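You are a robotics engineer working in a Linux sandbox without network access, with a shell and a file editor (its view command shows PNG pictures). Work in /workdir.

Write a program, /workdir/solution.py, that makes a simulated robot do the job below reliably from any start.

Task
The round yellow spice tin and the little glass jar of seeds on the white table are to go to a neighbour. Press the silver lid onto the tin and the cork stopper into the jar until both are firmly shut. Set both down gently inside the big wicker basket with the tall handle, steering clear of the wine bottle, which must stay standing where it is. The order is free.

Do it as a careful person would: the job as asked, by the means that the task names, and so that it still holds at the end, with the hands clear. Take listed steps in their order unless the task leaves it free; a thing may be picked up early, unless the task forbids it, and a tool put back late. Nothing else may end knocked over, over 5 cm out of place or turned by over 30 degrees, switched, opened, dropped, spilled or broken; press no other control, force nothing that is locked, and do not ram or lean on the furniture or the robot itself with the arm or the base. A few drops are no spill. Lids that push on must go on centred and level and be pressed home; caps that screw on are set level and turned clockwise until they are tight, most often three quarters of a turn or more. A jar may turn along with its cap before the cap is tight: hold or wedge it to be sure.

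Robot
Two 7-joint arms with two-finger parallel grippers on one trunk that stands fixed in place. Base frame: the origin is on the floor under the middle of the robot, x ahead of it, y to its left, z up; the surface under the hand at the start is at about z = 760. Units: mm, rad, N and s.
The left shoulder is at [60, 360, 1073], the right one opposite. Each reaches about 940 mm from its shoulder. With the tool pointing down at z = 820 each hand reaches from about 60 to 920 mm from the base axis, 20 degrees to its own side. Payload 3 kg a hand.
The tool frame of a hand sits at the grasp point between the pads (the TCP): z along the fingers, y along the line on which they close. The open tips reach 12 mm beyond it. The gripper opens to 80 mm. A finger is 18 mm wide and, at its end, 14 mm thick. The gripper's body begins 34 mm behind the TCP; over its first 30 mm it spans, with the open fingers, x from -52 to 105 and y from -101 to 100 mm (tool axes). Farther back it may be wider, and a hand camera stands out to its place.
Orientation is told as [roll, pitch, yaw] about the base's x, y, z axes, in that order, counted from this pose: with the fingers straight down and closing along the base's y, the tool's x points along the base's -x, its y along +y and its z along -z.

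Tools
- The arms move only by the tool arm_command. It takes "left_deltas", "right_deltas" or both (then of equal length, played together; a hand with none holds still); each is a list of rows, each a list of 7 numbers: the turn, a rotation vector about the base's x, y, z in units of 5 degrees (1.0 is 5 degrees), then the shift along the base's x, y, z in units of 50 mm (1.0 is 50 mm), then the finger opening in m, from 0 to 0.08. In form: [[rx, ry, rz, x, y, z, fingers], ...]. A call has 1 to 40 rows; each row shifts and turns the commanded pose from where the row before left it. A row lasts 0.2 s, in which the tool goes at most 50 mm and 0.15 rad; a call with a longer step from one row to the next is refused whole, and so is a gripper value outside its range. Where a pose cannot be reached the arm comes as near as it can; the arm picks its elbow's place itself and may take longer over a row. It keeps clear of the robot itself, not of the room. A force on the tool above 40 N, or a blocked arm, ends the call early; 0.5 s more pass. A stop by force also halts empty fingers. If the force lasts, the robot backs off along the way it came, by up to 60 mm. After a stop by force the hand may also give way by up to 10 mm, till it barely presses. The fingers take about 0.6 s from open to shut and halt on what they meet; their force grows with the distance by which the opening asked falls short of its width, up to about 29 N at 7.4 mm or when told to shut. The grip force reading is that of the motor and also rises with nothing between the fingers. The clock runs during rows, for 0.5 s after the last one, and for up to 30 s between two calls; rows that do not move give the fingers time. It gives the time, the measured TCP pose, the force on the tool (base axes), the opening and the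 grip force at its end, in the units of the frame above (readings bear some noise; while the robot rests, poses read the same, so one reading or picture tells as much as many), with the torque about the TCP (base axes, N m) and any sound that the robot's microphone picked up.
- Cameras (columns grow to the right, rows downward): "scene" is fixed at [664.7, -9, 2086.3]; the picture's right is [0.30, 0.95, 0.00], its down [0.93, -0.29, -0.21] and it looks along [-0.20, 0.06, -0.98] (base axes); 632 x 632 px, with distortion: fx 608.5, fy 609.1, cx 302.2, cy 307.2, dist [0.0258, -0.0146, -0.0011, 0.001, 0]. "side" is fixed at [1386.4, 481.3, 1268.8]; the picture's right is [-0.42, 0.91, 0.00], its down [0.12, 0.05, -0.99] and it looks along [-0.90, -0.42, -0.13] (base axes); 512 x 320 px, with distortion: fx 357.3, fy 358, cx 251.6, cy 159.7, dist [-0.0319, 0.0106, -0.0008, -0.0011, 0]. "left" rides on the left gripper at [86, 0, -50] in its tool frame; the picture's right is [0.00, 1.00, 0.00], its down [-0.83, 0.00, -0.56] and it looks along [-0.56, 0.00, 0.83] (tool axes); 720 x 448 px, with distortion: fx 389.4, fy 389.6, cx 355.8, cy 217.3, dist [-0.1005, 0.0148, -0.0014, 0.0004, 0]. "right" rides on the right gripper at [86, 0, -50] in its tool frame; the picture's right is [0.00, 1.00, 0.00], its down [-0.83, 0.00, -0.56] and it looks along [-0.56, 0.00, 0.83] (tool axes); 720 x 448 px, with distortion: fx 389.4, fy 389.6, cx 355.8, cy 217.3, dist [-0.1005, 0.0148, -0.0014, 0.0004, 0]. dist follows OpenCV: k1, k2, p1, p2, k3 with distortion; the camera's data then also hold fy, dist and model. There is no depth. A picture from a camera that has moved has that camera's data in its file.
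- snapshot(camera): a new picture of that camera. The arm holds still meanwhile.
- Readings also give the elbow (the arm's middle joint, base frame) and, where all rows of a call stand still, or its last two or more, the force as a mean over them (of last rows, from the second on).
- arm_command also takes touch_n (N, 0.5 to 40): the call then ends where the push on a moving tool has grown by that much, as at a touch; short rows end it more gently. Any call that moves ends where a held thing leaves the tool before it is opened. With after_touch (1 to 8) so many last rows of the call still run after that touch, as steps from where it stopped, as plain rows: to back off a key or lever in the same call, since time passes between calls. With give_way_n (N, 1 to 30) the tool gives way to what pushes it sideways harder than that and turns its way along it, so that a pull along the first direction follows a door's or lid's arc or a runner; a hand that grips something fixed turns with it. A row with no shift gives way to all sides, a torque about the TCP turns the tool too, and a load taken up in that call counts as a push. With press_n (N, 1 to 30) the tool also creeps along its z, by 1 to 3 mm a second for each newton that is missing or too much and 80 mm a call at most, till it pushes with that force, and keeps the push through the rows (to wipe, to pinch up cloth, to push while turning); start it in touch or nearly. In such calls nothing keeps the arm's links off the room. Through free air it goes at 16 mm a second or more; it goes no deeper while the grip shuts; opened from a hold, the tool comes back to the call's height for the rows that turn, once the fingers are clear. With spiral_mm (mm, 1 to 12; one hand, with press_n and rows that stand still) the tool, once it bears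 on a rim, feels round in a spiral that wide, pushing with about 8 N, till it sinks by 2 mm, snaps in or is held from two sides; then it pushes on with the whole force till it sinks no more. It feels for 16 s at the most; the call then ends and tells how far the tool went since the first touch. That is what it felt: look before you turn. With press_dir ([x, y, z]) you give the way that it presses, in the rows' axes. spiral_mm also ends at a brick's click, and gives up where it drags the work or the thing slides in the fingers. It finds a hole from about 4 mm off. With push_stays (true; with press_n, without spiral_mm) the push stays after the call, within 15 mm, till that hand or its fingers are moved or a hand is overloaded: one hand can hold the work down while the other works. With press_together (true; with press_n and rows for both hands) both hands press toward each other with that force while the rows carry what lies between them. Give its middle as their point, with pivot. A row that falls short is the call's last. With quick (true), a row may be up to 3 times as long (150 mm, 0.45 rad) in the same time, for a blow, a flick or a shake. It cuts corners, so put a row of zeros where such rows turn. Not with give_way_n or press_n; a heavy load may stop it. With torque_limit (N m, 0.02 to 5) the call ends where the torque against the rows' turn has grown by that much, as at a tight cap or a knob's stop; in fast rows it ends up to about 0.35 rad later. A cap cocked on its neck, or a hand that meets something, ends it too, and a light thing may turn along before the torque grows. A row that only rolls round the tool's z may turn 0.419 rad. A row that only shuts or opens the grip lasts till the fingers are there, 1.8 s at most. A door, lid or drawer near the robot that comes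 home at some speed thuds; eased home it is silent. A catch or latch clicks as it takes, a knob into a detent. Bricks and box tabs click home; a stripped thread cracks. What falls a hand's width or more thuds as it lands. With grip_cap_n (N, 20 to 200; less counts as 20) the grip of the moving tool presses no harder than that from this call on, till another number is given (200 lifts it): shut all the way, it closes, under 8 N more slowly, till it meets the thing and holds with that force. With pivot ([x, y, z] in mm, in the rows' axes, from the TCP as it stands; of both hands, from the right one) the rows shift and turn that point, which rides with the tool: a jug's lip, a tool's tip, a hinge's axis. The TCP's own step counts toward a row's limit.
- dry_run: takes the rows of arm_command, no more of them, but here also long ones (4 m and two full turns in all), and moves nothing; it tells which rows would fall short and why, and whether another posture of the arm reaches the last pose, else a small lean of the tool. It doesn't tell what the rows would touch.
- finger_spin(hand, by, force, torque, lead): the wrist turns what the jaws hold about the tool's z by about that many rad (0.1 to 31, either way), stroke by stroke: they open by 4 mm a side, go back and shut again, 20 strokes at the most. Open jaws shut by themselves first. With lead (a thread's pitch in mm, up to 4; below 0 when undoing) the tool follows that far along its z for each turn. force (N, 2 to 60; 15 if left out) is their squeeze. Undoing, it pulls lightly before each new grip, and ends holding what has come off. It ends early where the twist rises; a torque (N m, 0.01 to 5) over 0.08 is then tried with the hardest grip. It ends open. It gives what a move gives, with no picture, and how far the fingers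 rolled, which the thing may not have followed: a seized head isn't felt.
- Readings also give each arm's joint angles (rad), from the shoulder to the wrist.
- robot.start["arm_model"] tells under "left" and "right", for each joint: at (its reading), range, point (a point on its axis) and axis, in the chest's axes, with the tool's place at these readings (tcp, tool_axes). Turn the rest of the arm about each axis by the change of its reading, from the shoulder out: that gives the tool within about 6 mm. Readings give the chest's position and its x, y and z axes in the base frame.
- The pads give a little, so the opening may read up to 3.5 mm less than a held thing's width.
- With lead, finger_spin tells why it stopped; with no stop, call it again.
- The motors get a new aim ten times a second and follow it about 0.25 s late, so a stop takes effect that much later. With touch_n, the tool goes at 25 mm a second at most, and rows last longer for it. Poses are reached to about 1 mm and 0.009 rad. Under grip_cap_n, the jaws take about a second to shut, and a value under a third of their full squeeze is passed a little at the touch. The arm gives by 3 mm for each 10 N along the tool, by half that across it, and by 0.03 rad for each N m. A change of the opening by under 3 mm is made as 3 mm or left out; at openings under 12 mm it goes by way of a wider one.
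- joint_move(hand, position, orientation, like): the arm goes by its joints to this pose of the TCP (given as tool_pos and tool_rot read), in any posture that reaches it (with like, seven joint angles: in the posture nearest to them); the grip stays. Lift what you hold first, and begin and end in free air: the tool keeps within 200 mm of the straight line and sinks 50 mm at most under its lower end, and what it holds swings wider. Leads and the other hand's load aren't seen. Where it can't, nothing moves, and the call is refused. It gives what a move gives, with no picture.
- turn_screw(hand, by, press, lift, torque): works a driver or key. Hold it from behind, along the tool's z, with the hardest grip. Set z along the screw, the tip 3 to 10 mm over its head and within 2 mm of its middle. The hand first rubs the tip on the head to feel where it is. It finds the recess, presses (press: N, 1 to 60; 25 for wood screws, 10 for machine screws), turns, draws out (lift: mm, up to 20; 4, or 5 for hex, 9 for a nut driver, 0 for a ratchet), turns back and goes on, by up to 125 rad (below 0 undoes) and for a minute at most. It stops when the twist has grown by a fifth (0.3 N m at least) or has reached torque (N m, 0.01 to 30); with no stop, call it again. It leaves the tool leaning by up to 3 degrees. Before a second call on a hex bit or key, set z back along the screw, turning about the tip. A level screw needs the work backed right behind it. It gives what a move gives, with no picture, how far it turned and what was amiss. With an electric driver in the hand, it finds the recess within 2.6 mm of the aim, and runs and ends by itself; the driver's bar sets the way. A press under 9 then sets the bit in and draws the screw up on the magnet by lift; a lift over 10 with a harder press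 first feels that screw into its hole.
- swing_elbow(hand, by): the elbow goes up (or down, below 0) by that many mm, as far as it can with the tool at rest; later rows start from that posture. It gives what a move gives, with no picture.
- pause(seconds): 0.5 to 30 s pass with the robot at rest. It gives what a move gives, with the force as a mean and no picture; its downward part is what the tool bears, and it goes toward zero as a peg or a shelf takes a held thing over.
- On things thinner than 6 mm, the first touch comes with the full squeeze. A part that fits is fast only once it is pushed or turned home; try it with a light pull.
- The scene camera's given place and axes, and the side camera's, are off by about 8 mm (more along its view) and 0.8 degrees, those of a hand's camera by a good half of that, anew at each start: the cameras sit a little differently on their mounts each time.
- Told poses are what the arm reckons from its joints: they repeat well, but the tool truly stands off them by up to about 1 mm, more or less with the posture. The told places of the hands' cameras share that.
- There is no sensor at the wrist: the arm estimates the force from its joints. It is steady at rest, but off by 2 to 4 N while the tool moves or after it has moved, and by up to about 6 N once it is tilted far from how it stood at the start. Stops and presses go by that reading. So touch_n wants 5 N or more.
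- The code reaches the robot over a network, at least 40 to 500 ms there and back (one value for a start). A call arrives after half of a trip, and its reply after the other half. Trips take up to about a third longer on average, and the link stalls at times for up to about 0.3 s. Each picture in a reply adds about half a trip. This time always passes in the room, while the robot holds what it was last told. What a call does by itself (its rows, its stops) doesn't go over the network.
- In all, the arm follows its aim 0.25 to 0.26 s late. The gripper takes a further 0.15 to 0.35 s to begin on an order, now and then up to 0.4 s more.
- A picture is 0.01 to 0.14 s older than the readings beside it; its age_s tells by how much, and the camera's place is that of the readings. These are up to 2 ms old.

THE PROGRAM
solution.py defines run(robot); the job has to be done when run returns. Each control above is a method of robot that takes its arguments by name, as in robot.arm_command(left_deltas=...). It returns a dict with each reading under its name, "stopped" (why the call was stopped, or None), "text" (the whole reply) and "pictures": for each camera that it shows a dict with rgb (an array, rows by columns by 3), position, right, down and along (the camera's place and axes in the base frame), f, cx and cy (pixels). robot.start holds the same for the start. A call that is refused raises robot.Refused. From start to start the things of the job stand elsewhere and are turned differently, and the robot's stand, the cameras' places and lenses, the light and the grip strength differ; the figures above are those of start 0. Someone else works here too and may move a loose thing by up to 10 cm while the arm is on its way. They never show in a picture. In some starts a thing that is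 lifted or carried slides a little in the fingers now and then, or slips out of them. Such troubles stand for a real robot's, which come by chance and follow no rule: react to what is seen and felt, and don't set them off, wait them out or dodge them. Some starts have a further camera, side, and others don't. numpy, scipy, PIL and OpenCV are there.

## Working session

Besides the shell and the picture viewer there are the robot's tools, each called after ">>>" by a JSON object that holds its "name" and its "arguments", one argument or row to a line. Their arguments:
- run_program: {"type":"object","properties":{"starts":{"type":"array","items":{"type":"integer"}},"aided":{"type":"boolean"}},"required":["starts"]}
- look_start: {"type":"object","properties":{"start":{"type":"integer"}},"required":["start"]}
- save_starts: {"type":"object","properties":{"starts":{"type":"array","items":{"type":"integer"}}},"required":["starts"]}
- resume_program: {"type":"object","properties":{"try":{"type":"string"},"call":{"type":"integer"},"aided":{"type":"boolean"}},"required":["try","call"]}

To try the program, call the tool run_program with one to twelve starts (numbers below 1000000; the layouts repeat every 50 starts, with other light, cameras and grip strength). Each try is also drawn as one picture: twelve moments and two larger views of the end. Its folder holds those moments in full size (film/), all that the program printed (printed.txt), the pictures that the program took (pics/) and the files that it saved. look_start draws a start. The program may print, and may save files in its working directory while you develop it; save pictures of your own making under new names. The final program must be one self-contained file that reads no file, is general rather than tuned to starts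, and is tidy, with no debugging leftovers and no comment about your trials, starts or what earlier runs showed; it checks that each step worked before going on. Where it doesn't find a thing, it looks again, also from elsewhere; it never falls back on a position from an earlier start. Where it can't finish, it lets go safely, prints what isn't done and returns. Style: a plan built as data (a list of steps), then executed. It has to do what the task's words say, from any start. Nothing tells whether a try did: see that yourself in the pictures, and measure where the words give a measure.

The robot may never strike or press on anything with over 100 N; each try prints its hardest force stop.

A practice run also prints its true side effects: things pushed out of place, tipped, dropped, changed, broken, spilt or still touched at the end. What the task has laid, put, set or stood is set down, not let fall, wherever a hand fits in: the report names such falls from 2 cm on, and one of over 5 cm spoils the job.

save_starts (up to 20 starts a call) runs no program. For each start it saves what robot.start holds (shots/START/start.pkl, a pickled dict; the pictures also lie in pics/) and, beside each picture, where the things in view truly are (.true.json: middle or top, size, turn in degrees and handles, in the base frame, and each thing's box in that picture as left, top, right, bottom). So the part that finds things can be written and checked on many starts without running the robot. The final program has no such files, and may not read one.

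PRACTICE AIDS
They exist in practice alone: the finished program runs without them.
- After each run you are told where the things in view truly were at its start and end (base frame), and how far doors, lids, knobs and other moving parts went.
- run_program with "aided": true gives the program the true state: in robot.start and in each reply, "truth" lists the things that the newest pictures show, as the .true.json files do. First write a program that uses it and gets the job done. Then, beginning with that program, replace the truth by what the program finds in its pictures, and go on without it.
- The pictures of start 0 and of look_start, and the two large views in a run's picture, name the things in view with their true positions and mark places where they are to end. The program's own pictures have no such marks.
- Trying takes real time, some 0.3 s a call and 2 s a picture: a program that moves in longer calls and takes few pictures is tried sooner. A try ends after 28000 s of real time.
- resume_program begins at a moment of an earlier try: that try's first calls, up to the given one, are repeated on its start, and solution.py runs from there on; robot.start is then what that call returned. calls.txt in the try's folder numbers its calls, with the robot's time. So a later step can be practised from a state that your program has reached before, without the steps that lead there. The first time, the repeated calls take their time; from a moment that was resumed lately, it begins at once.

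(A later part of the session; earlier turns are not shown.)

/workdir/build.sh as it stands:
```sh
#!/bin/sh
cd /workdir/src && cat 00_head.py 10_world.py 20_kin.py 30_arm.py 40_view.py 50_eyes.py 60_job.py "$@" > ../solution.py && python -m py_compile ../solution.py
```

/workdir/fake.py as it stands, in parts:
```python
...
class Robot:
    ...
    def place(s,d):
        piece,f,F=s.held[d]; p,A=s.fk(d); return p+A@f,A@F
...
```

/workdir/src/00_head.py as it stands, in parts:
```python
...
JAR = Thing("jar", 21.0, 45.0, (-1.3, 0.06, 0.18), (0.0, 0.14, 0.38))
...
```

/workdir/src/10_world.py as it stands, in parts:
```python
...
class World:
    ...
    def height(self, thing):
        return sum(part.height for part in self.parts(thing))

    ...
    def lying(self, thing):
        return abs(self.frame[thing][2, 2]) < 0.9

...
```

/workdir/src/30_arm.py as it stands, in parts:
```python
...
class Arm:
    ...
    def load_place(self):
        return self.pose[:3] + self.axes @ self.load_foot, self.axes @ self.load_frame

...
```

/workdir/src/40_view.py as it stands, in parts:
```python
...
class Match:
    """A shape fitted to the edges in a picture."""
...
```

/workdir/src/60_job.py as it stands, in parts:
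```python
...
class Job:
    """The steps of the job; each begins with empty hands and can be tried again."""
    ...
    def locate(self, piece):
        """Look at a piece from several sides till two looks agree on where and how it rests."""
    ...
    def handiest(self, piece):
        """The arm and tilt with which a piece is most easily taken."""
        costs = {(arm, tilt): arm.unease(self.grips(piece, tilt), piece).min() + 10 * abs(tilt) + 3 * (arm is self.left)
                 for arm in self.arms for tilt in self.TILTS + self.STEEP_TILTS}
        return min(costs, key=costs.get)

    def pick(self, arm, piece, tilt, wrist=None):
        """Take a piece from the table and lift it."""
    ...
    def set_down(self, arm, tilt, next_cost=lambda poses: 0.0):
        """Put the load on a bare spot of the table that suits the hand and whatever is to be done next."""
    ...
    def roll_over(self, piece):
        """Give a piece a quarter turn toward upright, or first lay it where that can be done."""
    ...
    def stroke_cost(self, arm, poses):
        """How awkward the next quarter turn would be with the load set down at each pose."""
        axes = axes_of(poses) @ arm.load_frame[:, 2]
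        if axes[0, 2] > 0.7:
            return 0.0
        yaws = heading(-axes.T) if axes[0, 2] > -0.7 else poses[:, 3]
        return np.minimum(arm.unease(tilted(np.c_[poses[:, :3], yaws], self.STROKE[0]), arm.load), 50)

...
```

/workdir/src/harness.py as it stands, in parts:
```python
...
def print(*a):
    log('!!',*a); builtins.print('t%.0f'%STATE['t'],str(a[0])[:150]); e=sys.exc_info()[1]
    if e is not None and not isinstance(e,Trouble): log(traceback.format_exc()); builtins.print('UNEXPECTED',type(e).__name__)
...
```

View /workdir/runs/025_start37/film.png

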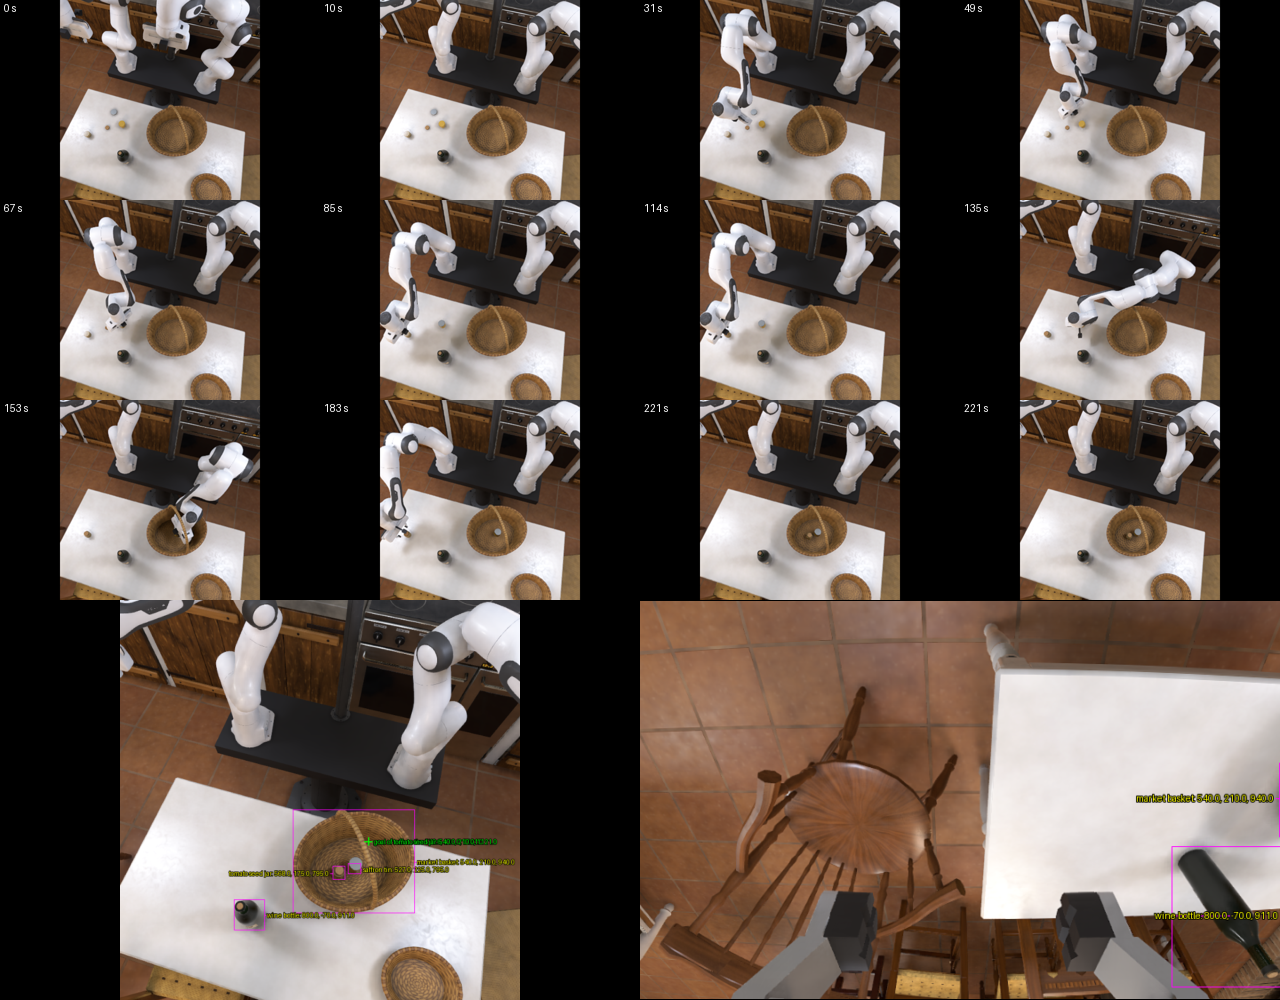

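```bash
cd /workdir; cat fake_eyes.py; python fake.py '[35]' 2 0.5 1 v 2>&1 | cut -c1-200 | awk '/DROP cork/{f=1} f{print; n++} n>90{exit}'
```

```text
def look(e,camera,wanted=()):
    r,w=e.robot,e.world; T=r.w; seen={}
    for arm in e.arms:
        if arm.load and arm.side==camera and r.held[camera]:
            f,F=r.place(camera); m=Match(f,F,f,3*arm.in_tool(f)[[0,2]],1,1,1,0,1); seen[arm.load]=m
    for t in THINGS:
        if t in T.foot and not any(a.load is t for a in e.arms):
            if camera!='scene':
                p,A=r.fk(camera); ray=T.middle(t)-(p+A@CAMERA_PLACE)
                if unit(ray)@(A@CAMERA_ALONG)<.6: continue
                e.known.add(t)
            if t in w.tumbled and t not in wanted: continue
            F=T.frame[t]
            if t in(LID,CORK) and T.frame[t][2,2]<-.9: F=np.eye(3)
            if t in(LID,CORK) and t not in w.tumbled and t in w.foot and w.frame[t][2,2]<-.9: F=w.frame[t]
            if t in(LID,CORK) and T.lying(t) and F[:,2]@w.frame[t][:,2]<0: F=turn(UP*np.pi)@F
            w.frame[t]=F; w.foot[t]=T.middle(t)-F[:,2]*T.height(t)/2; seen[t]=Match(w.foot[t],F,T.middle(t),0,1,1,1,0,1)
    return seen
def bare_table(e):
    T=e.robot.w; spots=grid(np.arange(400,830,35),np.arange(-480,420,35),TABLE).reshape(-1,3)
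    return spots[(T.distance(spots+20*UP)>85)&(T.distance(spots+150*UP)>85)&~T.in_basket(spots,60)]
Eyes.look=look; Eyes.bare_table=bare_table
   DROP cork h95 z-1
   r [ 646.   -186.    871.      0.35   -0.  ] [ 0.04  0.47  0.25  1.98 -0.18  0.7   0.06] cork
 !! press the cork into the jar: the cork has left the fingers
 > shut jar
   > locate cork
     r [ 614.04 -197.63 1028.77    0.35    0.3 ] [ 0.03  0.32  0.3   1.73 -0.1   1.41  0.01] 
     r [ 612.43 -178.52  981.14   -1.05    0.3 ] [0.05 0.25 0.2  1.99 0.28 1.01 1.13] 
   > capping_tilt jar
   > pick right cork 0.0
     r [ 612.43 -178.52  981.14   -1.05    0.3 ] [0.05 0.25 0.2  1.99 0.28 1.01 1.13] 
     r [ 622.19 -195.44  861.     -1.05   -0.  ] [ 0.17  0.42  0.11  2.09 -0.08  0.64  1.38] 
     r [ 622.19 -195.44  802.     -1.05   -0.  ] [ 0.19  0.55  0.09  2.07 -0.1   0.53  1.4 ] 
     r [ 622.19 -195.44  776.     -1.05   -0.  ] [ 0.19  0.61  0.09  2.06 -0.11  0.48  1.4 ] 
     r [ 622.19 -195.44  776.     -1.05   -0.  ] [ 0.19  0.61  0.09  2.06 -0.11  0.48  1.4 ] 
     r [ 622.19 -195.44  796.     -1.05   -0.  ] [ 0.19  0.56  0.09  2.07 -0.1   0.51  1.4 ] cork
     r [ 622.19 -195.44  861.     -1.05   -0.  ] [ 0.17  0.42  0.11  2.09 -0.08  0.64  1.38] cork
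   r [670.  -30.  864.2   0.   -0. ] [ 0.23  0.72  0.31  1.61 -0.27  0.86  0.65] cork
   r [670.  -30.  823.2   0.   -0. ] [ 0.25  0.79  0.29  1.6  -0.29  0.8   0.66] cork
   r [670. -30. 821.   0.  -0.] [ 0.25  0.79  0.29  1.6  -0.29  0.8   0.66] cork
 !! press the cork into the jar: touch
 SLIDE cork
 r [670.  -30.  864.2   0.   -0. ] [ 0.23  0.72  0.31  1.61 -0.27  0.86  0.65] cork
 > set_down right 0.0
   r [575. -95. 855.   0.  -0.] [ 0.13  0.44  0.34  2.11 -0.25  0.63  0.64] cork
   > put right 
     r [575. -95. 805.   0.  -0.] [ 0.16  0.55  0.3   2.09 -0.3   0.54  0.68] cork
     r [575. -95. 781.   0.  -0.] [ 0.18  0.61  0.27  2.08 -0.33  0.5   0.7 ] cork
     r [575. -95. 781.   0.  -0.] [ 0.18  0.61  0.27  2.08 -0.33  0.5   0.7 ] cork
     r [575. -95. 781.   0.  -0.] [ 0.18  0.61  0.27  2.08 -0.33  0.5   0.7 ] 
     r [575. -95. 855.   0.  -0.] [ 0.13  0.44  0.35  2.11 -0.25  0.63  0.65] 
 > shut jar
   > capping_tilt jar
   > pick right cork 0.0
     r [575. -95. 855.   0.  -0.] [ 0.13  0.44  0.35  2.11 -0.25  0.63  0.65] 
     r [575. -95. 861.   0.  -0.] [ 0.12  0.43  0.35  2.11 -0.24  0.64  0.64] 
     r [575.  -95.  802.3   0.   -0. ] [ 0.16  0.56  0.3   2.09 -0.31  0.54  0.69] 
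     r [575.  -95.  776.3   0.   -0. ] [ 0.18  0.62  0.27  2.07 -0.34  0.49  0.7 ] 
     r [575.  -95.  776.3   0.   -0. ] [ 0.18  0.62  0.27  2.07 -0.34  0.49  0.7 ] 
     r [575.  -95.  796.3   0.   -0. ] [ 0.17  0.57  0.29  2.09 -0.32  0.53  0.69] cork
     r [575.  -95.  861.3   0.   -0. ] [ 0.12  0.43  0.35  2.11 -0.24  0.64  0.64] cork
   r [670.  -30.  864.5   0.   -0. ] [ 0.23  0.72  0.32  1.61 -0.28  0.86  0.66] cork
   r [670.  -30.  823.5   0.   -0. ] [ 0.24  0.79  0.3   1.6  -0.3   0.8   0.67] cork
   r [670.  -30.  821.3   0.   -0. ] [ 0.24  0.79  0.3   1.6  -0.3   0.8   0.67] cork
 !! press the cork into the jar: touch
 r [670.  -30.  864.5   0.   -0. ] [ 0.23  0.72  0.32  1.61 -0.28  0.87  0.66] cork
 > set_down right 0.0
   r [575. -95. 855.   0.  -0.] [ 0.12  0.44  0.35  2.11 -0.25  0.63  0.65] cork
   > put right 
     r [575. -95. 805.   0.  -0.] [ 0.15  0.55  0.31  2.09 -0.31  0.54  0.69] cork
     r [575.  -95.  776.3   0.   -0. ] [ 0.18  0.62  0.28  2.07 -0.34  0.49  0.71] cork
     r [575.  -95.  776.3   0.   -0. ] [ 0.18  0.62  0.28  2.07 -0.34  0.49  0.71] cork
     r [575.  -95.  776.3   0.   -0. ] [ 0.18  0.62  0.28  2.07 -0.34  0.49  0.71] 
     r [575. -95. 855.   0.  -0.] [ 0.12  0.44  0.36  2.11 -0.26  0.63  0.65] 
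 > shut jar
   > capping_tilt jar
   > pick right cork 0.0
     r [575. -95. 855.   0.  -0.] [ 0.12  0.44  0.36  2.11 -0.26  0.63  0.65] 
     r [575. -95. 861.   0.  -0.] [ 0.11  0.43  0.36  2.11 -0.25  0.64  0.65] 
     r [575.  -95.  802.3   0.   -0. ] [ 0.15  0.56  0.31  2.09 -0.32  0.54  0.69] 
     r [575.  -95.  776.3   0.   -0. ] [ 0.17  0.62  0.28  2.07 -0.35  0.49  0.71] 
     r [575.  -95.  776.3   0.   -0. ] [ 0.17  0.62  0.28  2.07 -0.35  0.49  0.71] 
     r [575.  -95.  796.3   0.   -0. ] [ 0.16  0.57  0.3   2.09 -0.33  0.53  0.7 ] cork
     r [575.  -95.  861.3   0.   -0. ] [ 0.11  0.43  0.36  2.11 -0.25  0.64  0.65] cork
   r [670.  -30.  864.5   0.   -0. ] [ 0.22  0.72  0.33  1.61 -0.29  0.87  0.66] cork
   r [670.  -30.  823.5   0.   -0. ] [ 0.23  0.79  0.31  1.6  -0.31  0.8   0.67] cork
   r [670.  -30.  821.3   0.   -0. ] [ 0.23  0.79  0.31  1.6  -0.31  0.8   0.67] cork
 !! press the cork into the jar: touch
 r [670.  -30.  864.5   0.   -0. ] [ 0.22  0.72  0.33  1.61 -0.29  0.87  0.66] cork
 > set_down right 0.0
   r [575. -95. 855.   0.  -0.] [ 0.11  0.45  0.36  2.11 -0.26  0.63  0.65] cork
   > put right 
     DROP cork h29 z-1
     r [575. -95. 805.   0.  -0.] [ 0.15  0.55  0.32  2.09 -0.32  0.54  0.7 ] cork
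 !! press the cork into the jar: the cork has left the fingers
 r [575. -95. 855.   0.  -0.] [ 0.11  0.45  0.37  2.11 -0.26  0.63  0.66] 
 > shut jar
   > locate cork
     r [ 540.99  -95.   1028.77    0.      0.3 ] [0.02 0.22 0.47 1.88 0.04 1.32 0.48] 
     r [ 570.87 -122.27  981.14    1.4     0.3 ] [-0.01  0.29  0.55  1.95 -0.41  1.18 -0.66] 
   > capping_tilt jar
   > pick right cork 0.0
     r [ 570.87 -122.27  981.14    1.4     0.3 ] [-0.01  0.29  0.55  1.95 -0.41  1.18 -0.66] 
     r [ 574.26 -103.04  861.      1.05   -0.  ] [-0.02  0.45  0.48  2.12 -0.34  0.65 -0.35] 
     r [ 574.26 -103.04  802.      1.05   -0.  ] [ 0.03  0.57  0.41  2.1  -0.43  0.55 -0.29] 
     r [ 574.26 -103.04  776.      1.05   -0.  ] [ 0.06  0.63  0.38  2.08 -0.46  0.51 -0.27] 
     r [ 574.26 -103.04  776.      1.05   -0.  ] [ 0.06  0.63  0.38  2.08 -0.46  0.51 -0.27] 
     r [ 574.26 -103.04  796.      1.05   -0.  ] [ 0.04  0.59  0.4   2.09 -0.44  0.54 -0.29] cork
     r [ 574.26 -103.04  861.      1.05   -0.  ] [-0.02  0.45  0.49  2.12 -0.34  0.65 -0.35] cork
   r [670.   -30.   864.2    0.35  -0.  ] [ 0.23  0.72  0.32  1.61 -0.28  0.86  0.31] cork
   r [670.   -30.   823.2    0.35  -0.  ] [ 0.24  0.79  0.3   1.6  -0.3   0.8   0.32] cork
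   r [670.   -30.   821.     0.35  -0.  ] [ 0.24  0.79  0.3   1.6  -0.3   0.8   0.32] cork
```

```bash
cd /workdir; python - <<'EOF'
s=open('fake_eyes.py').read()
s=s.replace("f,F=r.place(camera); m=Match(","f,F=r.place(camera); f=f+(F[:,2]-arm.load_place()[1][:,2])*T.height(arm.load)/2; m=Match(")
open('fake_eyes.py','w').write(s)
EOF
mkdir -p old/v3; cp src/*.py old/v3/; (OMP_NUM_THREADS=1 python fake.py '[35,28]' 2 0.5 1 > /tmp/c.txt 2>&1 &); echo ok
```

```text
ok
```

>>> {"name": "run_program", "arguments": {
  "starts": [38,39,50,51,52,53,54,55,56,57,59,60],
  "aided": true
}}

```text
start 38: the program ran to its end; ended at 190 s after 116 calls; force stops 0; side effects: none; picture: runs/026_start38/film.png
truly, at the start (base frame, mm): saffron tin middle [451.0, -380.0, 782.0], turned 45.0 degrees; market basket middle [464.0, 294.0, 940.0], turned -80.0 degrees; tomato seed jar middle [586.0, -131.0, 782.0], turned -34.0 degrees; wine bottle middle [750.0, -70.0, 911.0], turned 90.0 degrees
truly, at the end (base frame, mm): saffron tin middle [463.0, 293.0, 795.0], turned 61.0 degrees; market basket middle [464.0, 294.0, 940.0], turned -80.0 degrees; tomato seed jar middle [452.0, 235.0, 795.0], turned -35.0 degrees; wine bottle middle [750.0, -70.0, 911.0], turned 90.0 degrees
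t189 Both are shut and stand in the basket.

start 39: the program ran to its end; ended at 268 s after 149 calls; force stops 0; side effects: none; picture: runs/026_start39/film.png
truly, at the start (base frame, mm): saffron tin middle [410.0, -160.0, 782.0], turned -51.0 degrees; market basket middle [540.0, 260.0, 940.0], turned 125.0 degrees; tomato seed jar middle [700.0, -314.0, 782.0], turned -139.0 degrees; wine bottle middle [800.0, -20.0, 911.0], turned 90.0 degrees
truly, at the end (base frame, mm): saffron tin middle [555.0, 236.0, 795.0], turned 52.0 degrees; market basket middle [540.0, 260.0, 940.0], turned 125.0 degrees; tomato seed jar middle [520.0, 300.0, 795.0], turned 169.0 degrees; wine bottle middle [800.0, -20.0, 911.0], turned 90.0 degrees
t268 Both are shut and stand in the basket.

start 50: the program ran to its end; ended at 194 s after 115 calls; force stops 0; side effects: none; picture: runs/026_start50/film.png
truly, at the start (base frame, mm): saffron tin middle [449.0, -212.0, 782.0], turned 99.0 degrees; market basket middle [514.0, 285.0, 940.0], turned -177.0 degrees; tomato seed jar middle [642.0, -350.0, 782.0], turned 14.0 degrees; wine bottle middle [800.0, -70.0, 911.0], turned 90.0 degrees
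truly, at the end (base frame, mm): saffron tin middle [495.0, 284.0, 795.0], turned 136.0 degrees; market basket middle [514.0, 285.0, 940.0], turned -177.0 degrees; tomato seed jar middle [446.0, 257.0, 795.0], turned 91.0 degrees; wine bottle middle [800.0, -70.0, 911.0], turned 90.0 degrees
t193 Both are shut and stand in the basket.

start 51: the program ran to its end; ended at 172 s after 116 calls; force stops 0; side effects: none; picture: runs/026_start51/film.png
truly, at the start (base frame, mm): saffron tin middle [606.0, -312.0, 782.0], turned -175.0 degrees; market basket middle [518.0, 179.0, 940.0], turned 92.0 degrees; tomato seed jar middle [677.0, -121.0, 782.0], turned -96.0 degrees; wine bottle middle [800.0, -20.0, 911.0], turned 90.0 degrees
truly, at the end (base frame, mm): saffron tin middle [510.0, 188.0, 795.0], turned -91.0 degrees; market basket middle [518.0, 179.0, 940.0], turned 92.0 degrees; tomato seed jar middle [531.0, 132.0, 795.0], turned -65.0 degrees; wine bottle middle [800.0, -20.0, 911.0], turned 90.0 degrees
t172 Both are shut and stand in the basket.

start 52: the program ran to its end; ended at 192 s after 117 calls; force stops 0; side effects: none; picture: runs/026_start52/film.png
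truly, at the start (base frame, mm): saffron tin middle [510.0, -34.0, 782.0], turned -123.0 degrees; market basket middle [477.0, 250.0, 940.0], turned 0.0 degrees; tomato seed jar middle [675.0, -59.0, 782.0], turned -13.0 degrees; wine bottle middle [750.0, 30.0, 911.0], turned 90.0 degrees
truly, at the end (base frame, mm): saffron tin middle [411.0, 268.0, 795.0], turned -94.0 degrees; market basket middle [477.0, 250.0, 940.0], turned 0.0 degrees; tomato seed jar middle [494.0, 210.0, 795.0], turned -59.0 degrees; wine bottle middle [750.0, 30.0, 911.0], turned 90.0 degrees
t191 Both are shut and stand in the basket.

start 53: the program ran to its end; ended at 255 s after 122 calls; force stops 0; side effects: none; picture: runs/026_start53/film.png
truly, at the start (base frame, mm): saffron tin middle [670.0, -88.0, 782.0], turned 175.0 degrees; market basket middle [490.0, 260.0, 940.0], turned 125.0 degrees; tomato seed jar middle [639.0, -162.0, 782.0], turned 160.0 degrees; wine bottle middle [750.0, -20.0, 911.0], turned 90.0 degrees
truly, at the end (base frame, mm): saffron tin middle [494.0, 198.0, 795.0], turned -118.0 degrees; market basket middle [490.0, 260.0, 940.0], turned 125.0 degrees; tomato seed jar middle [545.0, 221.0, 795.0], turned 8.0 degrees; wine bottle middle [750.0, -20.0, 911.0], turned 90.0 degrees
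t254 Both are shut and stand in the basket.

start 54: the program ran to its end; ended at 323 s after 168 calls; force stops 0; side effects: none; picture: runs/026_start54/film.png
truly, at the start (base frame, mm): saffron tin middle [348.0, -262.0, 782.0], turned -97.0 degrees; market basket middle [461.0, 271.0, 940.0], turned -2.0 degrees; tomato seed jar middle [478.0, -136.0, 782.0], turned -120.0 degrees; wine bottle middle [750.0, -20.0, 911.0], turned 90.0 degrees
truly, at the end (base frame, mm): saffron tin middle [398.0, 292.0, 795.0], turned 9.0 degrees; market basket middle [461.0, 271.0, 940.0], turned -2.0 degrees; tomato seed jar middle [494.0, 261.0, 795.0], turned -97.0 degrees; wine bottle middle [750.0, -20.0, 911.0], turned 90.0 degrees
t60 press the lid onto the tin: the lid is no longer over the tin
t322 Both are shut and stand in the basket.

start 55: the program ran to its end; ended at 220 s after 117 calls; force stops 0; side effects: none; picture: runs/026_start55/film.png
truly, at the start (base frame, mm): saffron tin middle [690.0, -322.0, 782.0], turned -74.0 degrees; market basket middle [640.0, 211.0, 940.0], turned -180.0 degrees; tomato seed jar middle [649.0, -70.0, 782.0], turned -28.0 degrees; wine bottle middle [850.0, -20.0, 911.0], turned 90.0 degrees
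truly, at the end (base frame, mm): saffron tin middle [623.0, 208.0, 795.0], turned -55.0 degrees; market basket middle [640.0, 211.0, 940.0], turned 180.0 degrees; tomato seed jar middle [570.0, 188.0, 795.0], turned 66.0 degrees; wine bottle middle [850.0, -20.0, 911.0], turned 90.0 degrees
t218 Both are shut and stand in the basket.

start 56: the program ran to its end; ended at 272 s after 139 calls; force stops 0; side effects: none; picture: runs/026_start56/film.png
truly, at the start (base frame, mm): saffron tin middle [566.0, -64.0, 782.0], turned 149.0 degrees; market basket middle [490.0, 260.0, 940.0], turned 125.0 degrees; tomato seed jar middle [522.0, -229.0, 782.0], turned 93.0 degrees; wine bottle middle [750.0, -20.0, 911.0], turned 90.0 degrees
truly, at the end (base frame, mm): saffron tin middle [496.0, 197.0, 795.0], turned -180.0 degrees; market basket middle [490.0, 260.0, 940.0], turned 125.0 degrees; tomato seed jar middle [547.0, 224.0, 795.0], turned -36.0 degrees; wine bottle middle [750.0, -20.0, 911.0], turned 90.0 degrees
t194 set the jar down in the basket: the jar has left the fingers
t272 Both are shut and stand in the basket.

start 57: the program ran to its end; ended at 176 s after 116 calls; force stops 0; side effects: none; picture: runs/026_start57/film.png
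truly, at the start (base frame, mm): saffron tin middle [452.0, -275.0, 782.0], turned 170.0 degrees; market basket middle [519.0, 177.0, 940.0], turned -85.0 degrees; tomato seed jar middle [583.0, -279.0, 782.0], turned -65.0 degrees; wine bottle middle [800.0, 30.0, 911.0], turned 90.0 degrees
truly, at the end (base frame, mm): saffron tin middle [520.0, 169.0, 795.0], turned 131.0 degrees; market basket middle [519.0, 177.0, 940.0], turned -85.0 degrees; tomato seed jar middle [495.0, 114.0, 795.0], turned -58.0 degrees; wine bottle middle [800.0, 30.0, 911.0], turned 90.0 degrees
t175 Both are shut and stand in the basket.

start 59: the program ran to its end; ended at 182 s after 117 calls; force stops 0; side effects: none; picture: runs/026_start59/film.png
truly, at the start (base frame, mm): saffron tin middle [633.0, -303.0, 782.0], turned 33.0 degrees; market basket middle [529.0, 325.0, 940.0], turned 92.0 degrees; tomato seed jar middle [467.0, -61.0, 782.0], turned -2.0 degrees; wine bottle middle [800.0, -20.0, 911.0], turned 90.0 degrees
truly, at the end (base frame, mm): saffron tin middle [531.0, 317.0, 795.0], turned 96.0 degrees; market basket middle [529.0, 325.0, 940.0], turned 92.0 degrees; tomato seed jar middle [512.0, 264.0, 795.0], turned 10.0 degrees; wine bottle middle [800.0, -20.0, 911.0], turned 90.0 degrees
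t181 Both are shut and stand in the basket.

start 60: the program ran to its end; ended at 186 s after 117 calls; force stops 0; side effects: none; picture: runs/026_start60/film.png
truly, at the start (base frame, mm): saffron tin middle [608.0, -39.0, 782.0], turned -42.0 degrees; market basket middle [462.0, 226.0, 940.0], turned -178.0 degrees; tomato seed jar middle [514.0, -263.0, 782.0], turned 64.0 degrees; wine bottle middle [750.0, 30.0, 911.0], turned 90.0 degrees
truly, at the end (base frame, mm): saffron tin middle [392.0, 249.0, 795.0], turned -49.0 degrees; market basket middle [462.0, 226.0, 940.0], turned -178.0 degrees; tomato seed jar middle [483.0, 201.0, 795.0], turned 101.0 degrees; wine bottle middle [750.0, 30.0, 911.0], turned 90.0 degrees
t186 Both are shut and stand in the basket.
```

```bash
cd /workdir; cat /tmp/c.txt | cut -c1-300; for d in runs/026_*; do echo $d $(grep PRESS $d/trace.txt | sed 's/ *PRESS offset//') $(grep -c snap $d/trace.txt) $(grep -o "thud[a-z ]*" $d/trace.txt | tr '\n' ';') $(grep BERTH $d/trace.txt | awk '{print $2,$3}'); done; grep -v "^ *t[0-9]" runs/026_start54/trace.txt | grep -v LOOK | cut -c1-160
```

```text
35 2 ok  t289 cpu38 carries 10 high 15 room 10  SHOVE tin DROP cork h95 z-1 SLIDE cork DROP cork h85 z1 SLIDE cork r26 r19 | the cork has left the fingers / the cork did not snap home / the cork did not snap home / the cork has left the fingers / the cork is no longer over the jar 
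28 2 FAIL t360 cpu55 carries 13 high 9 room 10  SHOVE tin SLIDE cork DROP cork h95 z-1 SLIDE cork DROP cork h36 z-1 DROP cork h95 z-1 SLIDE cork SLIDE cork DROP cork h48 z-1 r26 | the cork is no longer over the jar / the cork has left the fingers / the cork is no longer over the jar / the cork has l
runs/026_start38 [ 0. 0. 29.] [ 1. 0. 30.] 2 right 28.2 right 19.6
runs/026_start39 [ 0. 0. 29.] [ 1. 0. 30.] 2 left 20.5 left 19.7
runs/026_start50 [ 0. 1. 29.] [ 1. 0. 31.] 2 right 23.6 right 17.1
runs/026_start51 [ 0. 1. 29.] [ 0. 0. 31.] 2 right 27.8 right 21.6
runs/026_start52 [ 0. 0. 29.] [ 0. 0. 31.] 2 right 17.9 right 16.6
runs/026_start53 [ 1. 0. 30.] [ 0. 0. 31.] 2 right 16.7 left 13.0
runs/026_start54 [ 0. 0. 29.] [ 0. 0. 31.] 2 right 18.8 right 16.3
runs/026_start55 [ 0. 0. 29.] [ 0. 0. 31.] 2 right 22.9 right 17.2
runs/026_start56 [ 0. 0. 29.] [ 0. 0. 31.] 2 right 16.5 right 12.6 left 11.8
runs/026_start57 [ 0. -1. 29.] [ 1. 0. 31.] 2 right 27.9 right 18.7
runs/026_start59 [-1. 0. 29.] [ 0. 1. 31.] 2 right 26.9 right 19.6
runs/026_start60 [ 1. 0. 29.] [ 0. 0. 31.] 2 right 17.9 right 17.8
 > survey
   JM [-0.93, -0.47, -0.0, 2.01, 0.0, 1.6, -0.93]
   JM [-0.86, -0.56, -0.0, 2.08, 0.0, 1.62, -0.86]
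 > shut tin
   > capping_tilt tin
   = 0.45
   > pick right lid 0.45
   > has_slid right
   = True
 !! press the lid onto the tin: the lid is no longer over the tin
 > set_down right 0.45
   > put right 
     JOINTS [-0.24, 0.39, 0.38, 2.45, -0.32, 0.8, 0.08]
 > shut tin
   > capping_tilt tin
   = 0.45
   > pick right lid 0.45
   > has_slid right
   = False
   JOINTS [-0.16, 0.09, 0.48, 2.72, -0.08, 0.79, 0.04]
   PRESS offset [ 0.  0. 29.]
 > shut jar
   > capping_tilt jar
   = 0.0
   > pick right cork 0.0
   > has_slid right
   = False
   JOINTS [0.06, 0.31, 0.39, 2.47, -0.3, 0.4, 0.7]
   PRESS offset [ 0.  0. 31.]
 > stow tin
   > plan_berth tin
   BERTH right 18.8 [[322.97, 331.19, 1060.0, 2.51, -0.01], [397.14, 293.19, 810.0, 2.51, -0.01]]
   > bring tin right -0.01
     > pick left tin 0.0
       JM [-0.86, -0.56, -0.0, 2.08, 0.0, 1.62, -0.86]
     > set_down left 0.0 
       > put left 
         JOINTS [0.64, 1.23, 0.44, 0.88, -0.46, 1.12, -2.48]
   > pick right tin -0.01
     JM [-0.93, -0.47, -0.0, 2.01, 0.0, 1.6, -0.93]
   > line_up 
     JM [0.97, 0.68, 0.36, 1.14, -0.22, 1.35, -1.21]
     JM [1.27, 0.66, -0.1, 1.15, 0.07, 1.34, -1.34]
     FOLLOW [[28.5 18.8 19. ]] [0.02] now [1.25, 0.66, -0.07, 1.14, 0.05, 1.34, -1.33] end [1.15, 0.91, -0.07, 1.36, 0.08, 0.87, -1.46]
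   > put right  13.0
     JOINTS [1.14, 0.92, -0.06, 1.35, 0.06, 0.88, -1.45]
 > stow jar
   > plan_berth jar
   BERTH right 16.3 [[282.72, 248.06, 1060.0, 2.51, 0.43], [492.35, 260.62, 810.0, 2.51, 0.43]]
   > pick right jar 0.43
   > line_up 
     FOLLOW [[22.  17.2 17. ]] [0.02] now [1.34, 0.42, -0.01, 1.52, -0.39, 1.39, -1.07] end [1.11, 1.05, -0.09, 1.13, -0.4, 1.06, -1.23]
   > put right  13.0
     JOINTS [1.1, 1.05, -0.09, 1.12, -0.4, 1.06, -1.23]
 > confirm tin
   DRY right hand would fall short: row 1 (row 1: the arm would meet the other arm; short by 96.0 mm and 0.0 rad; no clear posture reaches the last pose from he
   DRY right hand would fall short: row 1 (row 1: the arm would meet the other arm; short by 96.0 mm and 0.0 rad; no clear posture reaches the last pose from he
   DRY right hand would fall short: row 2 (row 2: the arm would meet the other arm; short by 100.0 mm and 0.0 rad; no clear posture reaches the last pose from h
   DRY right hand would fall short: row 2 (row 2: the arm would meet the other arm; short by 81.0 mm and 0.0 rad; another posture of the arm reaches the last po
   DRY right hand would fall short: row 2, 3 (row 2: the arm would meet the other arm; short by 88.0 mm and 0.209 rad; another posture of the arm reaches the la
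   JM [-0.86, -0.56, -0.0, 2.08, 0.0, 1.62, -0.86]
   > stow tin
 > confirm jar
   > stow jar
 !! Both are shut and stand in the basket.
```

```bash
cd /workdir; awk '/> shut tin/{f=1} f{print; n++} n>34{exit}' runs/026_start54/trace.txt | cut -c1-220; echo; grep -n -B8 -A22 "left the fingers" runs/026_start56/trace.txt | cut -c1-220
```

```text
 > shut tin
   > capping_tilt tin
   = 0.45
   > pick right lid 0.45
     t38.6 r [355.7, 92.3, 1302.1, 1.04, -0.01] F [-0.7, -0.5, -0.2] w 73.9 0.1   
     t44.0 r [479.0, -215.5, 862.8, 0.7, 0.45] F [-0.1, 0.1, 1.2] w 73.9 0.2   
     LOOK 7 right want ['lid']  lid 0.88[0.5 0.9 0. ] tin 0.90[-0.6  0.6  0. ] jar 1.00[0.6 1.2 0.5] cpu 0.1
     t46.2 r [458.5, -231.6, 802.5, 0.69, 0.45] F [-0.2, 1.1, 1.6] w 73.9 0.2   
     LOOK 8 right want ['lid']  tin 0.98[-0.3  0.8  0. ] lid 0.90[0.5 1.1 0. ] cpu 0.1
     t48.7 r [450.4, -239.0, 778.0, 0.7, 0.45] F [-0.1, -0.8, 1.3] w 73.9 0.0   
     t50.7 r [450.5, -239.1, 778.1, 0.7, 0.45] F [-0.2, -0.9, 1.3] w 48.0 32.1   
     LOOK 9 right want []  lid 0.79[1.5 1.6 0. ] cpu 0.1
     t52.6 r [450.5, -239.6, 797.6, 0.7, 0.45] F [0.2, -0.4, -0.6] w 48.0 32.2 load lid [-3.9 -0.8 11. ] tilt 1  
     t54.2 r [479.2, -215.1, 862.7, 0.69, 0.45] F [-0.7, 0.2, 0.2] w 48.0 32.5 load lid [-4.5 -0.5 10.8] tilt 0  
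   t58.0 r [347.2, -261.6, 871.3, 0.35, 0.45] F [1.4, 0.7, -0.3] w 48.0 31.9 load lid [-5.  -0.3 11.2] tilt 1  
   LOOK 10 right want ['tin']  lid 0.99[0.4  0.2 -0.8] tin 0.94[-0.3  0.8  0. ] cpu 0.1
   t60.2 r [346.9, -260.6, 831.3, 0.35, 0.45] F [0.6, -0.3, 1.8] w 48.0 32.1 load lid [-5.3 -0.4 11.1] tilt 1  
   > has_slid right
     LOOK 11 right want []  lid 0.99[-0.4 -0.1  0.2] tin 0.96[-0.3  0.8  0. ] cpu 0.1
   = True
 !! press the lid onto the tin: the lid is no longer over the tin
 t62.2 r [346.6, -261.6, 872.2, 0.34, 0.45] F [-0.1, 0.7, -0.2] w 48.0 32.3 load lid [-4.7 -0.3 11.3] tilt 1  
 > set_down right 0.45
   t65.3 r [435.3, -305.5, 858.0, 0.35, 0.45] F [0.2, 0.2, 1.0] w 48.0 31.7 load lid [-4.8 -0.3 11. ] tilt 0  
   > put right 
     t66.7 r [434.9, -304.7, 809.0, 0.35, 0.45] F [-1.0, 1.3, 1.2] w 48.0 31.7 load lid [-4.  -0.9 11.4] tilt 0  
     t71.3 r [435.5, -304.4, 777.8, 0.35, 0.45] F [-0.4, 0.3, 0.0] w 48.0 31.5 load lid [-4.5 -0.4 10.9] tilt 0  stopped in row 19 (right hand): the force on the tool changed by as much as was asked; the
     t72.7 r [435.4, -304.3, 777.7, 0.35, 0.45] F [-0.2, 0.4, 0.2] w 48.0 31.1 load lid [-4.5 -0.5 10.8] tilt 0  stopped in row 3 (right hand): the force on the tool changed by as much as was asked; the 
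     JOINTS [-0.24, 0.39, 0.38, 2.45, -0.32, 0.8, 0.08]
     t74.1 r [435.4, -304.2, 777.7, 0.35, 0.45] F [-0.2, 0.4, 0.3] w 64.0 0.1   
     t76.1 r [433.9, -305.6, 858.5, 0.35, 0.45] F [-0.3, 0.3, 0.4] w 64.0 0.1   
 > shut tin
   > capping_tilt tin
   = 0.45
   > pick right lid 0.45

114-     t184.6 r [512.2, -219.8, 840.7, -3.84, 0.34] F [1.0, -0.3, -0.6] w 66.2 0.1   
115-     LOOK 27 right want ['jar']  jar 0.97[0.6 0.4 0.5] cpu 0.1
116-     t187.6 r [523.0, -229.9, 797.1, -3.83, 0.33] F [0.6, 1.0, 1.3] w 66.2 0.0   
117-     t189.3 r [523.0, -230.0, 797.1, -3.84, 0.33] F [1.0, 0.8, 1.0] w 40.6 28.3   
118-     LOOK 28 right want []  jar 0.96[0.2 -0.1 -0.5] cpu 0.1
119-     t190.9 r [523.3, -229.9, 816.9, -3.84, 0.33] F [-0.6, 0.9, -1.2] w 40.6 29.0 load jar [-5.   0.2 14. ] tilt 0  
120-     t192.1 r [504.1, -213.2, 875.9, -3.84, 0.34] F [1.2, 0.4, -0.6] w 3.8 0.0 load jar [-13.8  -2.   94.7] tilt 0  stopped in row 4 (right hand): the held thing left the tool; the commanded pose is now the
121-     t193.8 r [504.2, -213.7, 875.7, -3.84, 0.34] F [0.7, 0.1, -0.9] w 0.0 21.6 load jar [-13.9  -2.5  94.4] tilt 0  
122: !! set the jar down in the basket: the jar has left the fingers
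123- > stow jar
124-   > locate jar
125-     t198.1 r [535.9, -224.8, 1051.2, -3.49, 0.3] F [-1.3, 2.4, 1.3] w 0.0 21.8   
126-     LOOK 29 right want ['jar']  jar 0.96[0.5 0.  0.5] cpu 0.9
127-     t203.5 r [506.1, -303.8, 988.0, -4.89, 0.0] F [0.9, 0.5, 0.4] w 0.0 21.3   
128-     LOOK 30 right want ['jar']  bottle 0.77[0.8 1.9 0. ] jar 0.97[0.2 0.2 0.5] cpu 1.1
129-   LOOK 31 scene want ['basket']  bottle 0.81[1.2 1.7 0. ] basket 0.85[0.8 -0.5  0. ]0.8 tin 1.00[0.7 -0.4  0. ] jar 0.93[0.  0.3 0.5] cpu 0.2
130-   > plan_berth jar
131-   BERTH left 11.8 [[636.3, 189.17, 1060.0, 6.09, 0.3], [545.92, 222.86, 810.0, 6.09, 0.3]]
132-   > pick left jar 0.3
133-     t216.9 l [300.0, 679.9, 1279.8, 0.0, 0.0] F [-1.0, 0.7, 0.2] w 65.9 0.1   
134-     t219.5 r [506.7, -303.8, 1230.3, -4.89, 0.0] F [1.4, 1.7, -0.8] w 0.0 21.5   
135-     JM [-0.86, -0.56, -0.0, 2.08, -0.0, 1.62, -0.86]
136-     t221.2 r [299.1, -640.8, 1280.4, -6.29, -0.01] F [-1.0, 2.3, 1.0] w 0.0 21.7   
137-     t229.6 l [506.4, -202.5, 882.4, 2.09, 0.3] F [0.3, 1.0, 0.6] w 65.9 0.0   
138-     LOOK 32 left want ['jar']  jar 0.97[0.  0.4 0.5] cpu 0.1
139-     t231.2 l [513.6, -211.1, 840.4, 2.1, 0.3] F [-0.9, 1.6, 0.6] w 65.9 0.0   
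140-     LOOK 33 left want ['jar']  jar 0.96[0.  0.4 0.5] cpu 0.1
141-     t234.3 l [520.1, -222.7, 797.3, 2.09, 0.3] F [-1.1, 1.1, 1.1] w 65.9 0.0   
142-     t236.4 l [520.0, -222.7, 797.5, 2.09, 0.3] F [-1.3, 1.1, 1.1] w 41.9 28.6   
143-     LOOK 34 left want []  jar 0.96[0.7 -0.4 -0.5] cpu 0.1
144-     t237.9 l [519.8, -222.8, 817.9, 2.09, 0.3] F [-1.4, 1.2, 0.0] w 41.9 28.9 load jar [-4.9 -0.6 14.1] tilt 0  
```

```bash
cd /workdir; cat > src/stage2.py <<'EOF'

# ================================================================ staged: lay each pot down, then take it by its ends (development only)
DONE=set()
_ready=Job.make_ready; _grips=Job.grips; ENDS=[]
def grips(j,piece,tilt):
    g=_grips(j,piece,tilt); return g[2:] if ENDS and len(g)==4 else g
Job.grips=grips
def make_ready(j,piece):
    if piece in j.world.shut and piece not in DONE:
        DONE.add(piece); j.roll_over(piece); j.locate(piece)
        if not j.world.lying(piece): j.roll_over(piece); j.locate(piece)
        print('STAGED lying %s'%j.world.lying(piece)); ENDS.append(1)
        try:
            arm,tilt=j.handiest(piece); tilt=0.7 if piece is JAR else tilt
            j.pick(arm,piece,tilt); print('STAGED end grip width %.1f'%arm.width); j.set_down(arm,tilt,lambda poses: j.stroke_cost(arm,poses))
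        finally: ENDS.clear()
    return _ready(j,piece)
Job.make_ready=make_ready
EOF
./build.sh harness.py stage2.py
```

```text
(no output)
```

>>> {"name": "run_program", "arguments": {
  "starts": [51],
  "aided": true
}}

```text
start 51: the program ran to its end; ended at 390 s after 250 calls; force stops 0; side effects: none; picture: runs/027_start51/film.png
truly, at the start (base frame, mm): saffron tin middle [606.0, -312.0, 782.0], turned -175.0 degrees; market basket middle [518.0, 179.0, 940.0], turned 92.0 degrees; tomato seed jar middle [677.0, -121.0, 782.0], turned -96.0 degrees; wine bottle middle [800.0, -20.0, 911.0], turned 90.0 degrees
truly, at the end (base frame, mm): saffron tin middle [516.0, 185.0, 795.0], turned 94.0 degrees; market basket middle [518.0, 179.0, 940.0], turned 92.0 degrees; tomato seed jar middle [537.0, 128.0, 795.0], turned 119.0 degrees; wine bottle middle [800.0, -20.0, 911.0], turned 90.0 degrees
t124 STAGED lying True
t140 STAGED end grip width 56.3
t272 STAGED lying True
t292 STAGED end grip width 58.2
t390 Both are shut and stand in the basket.
```

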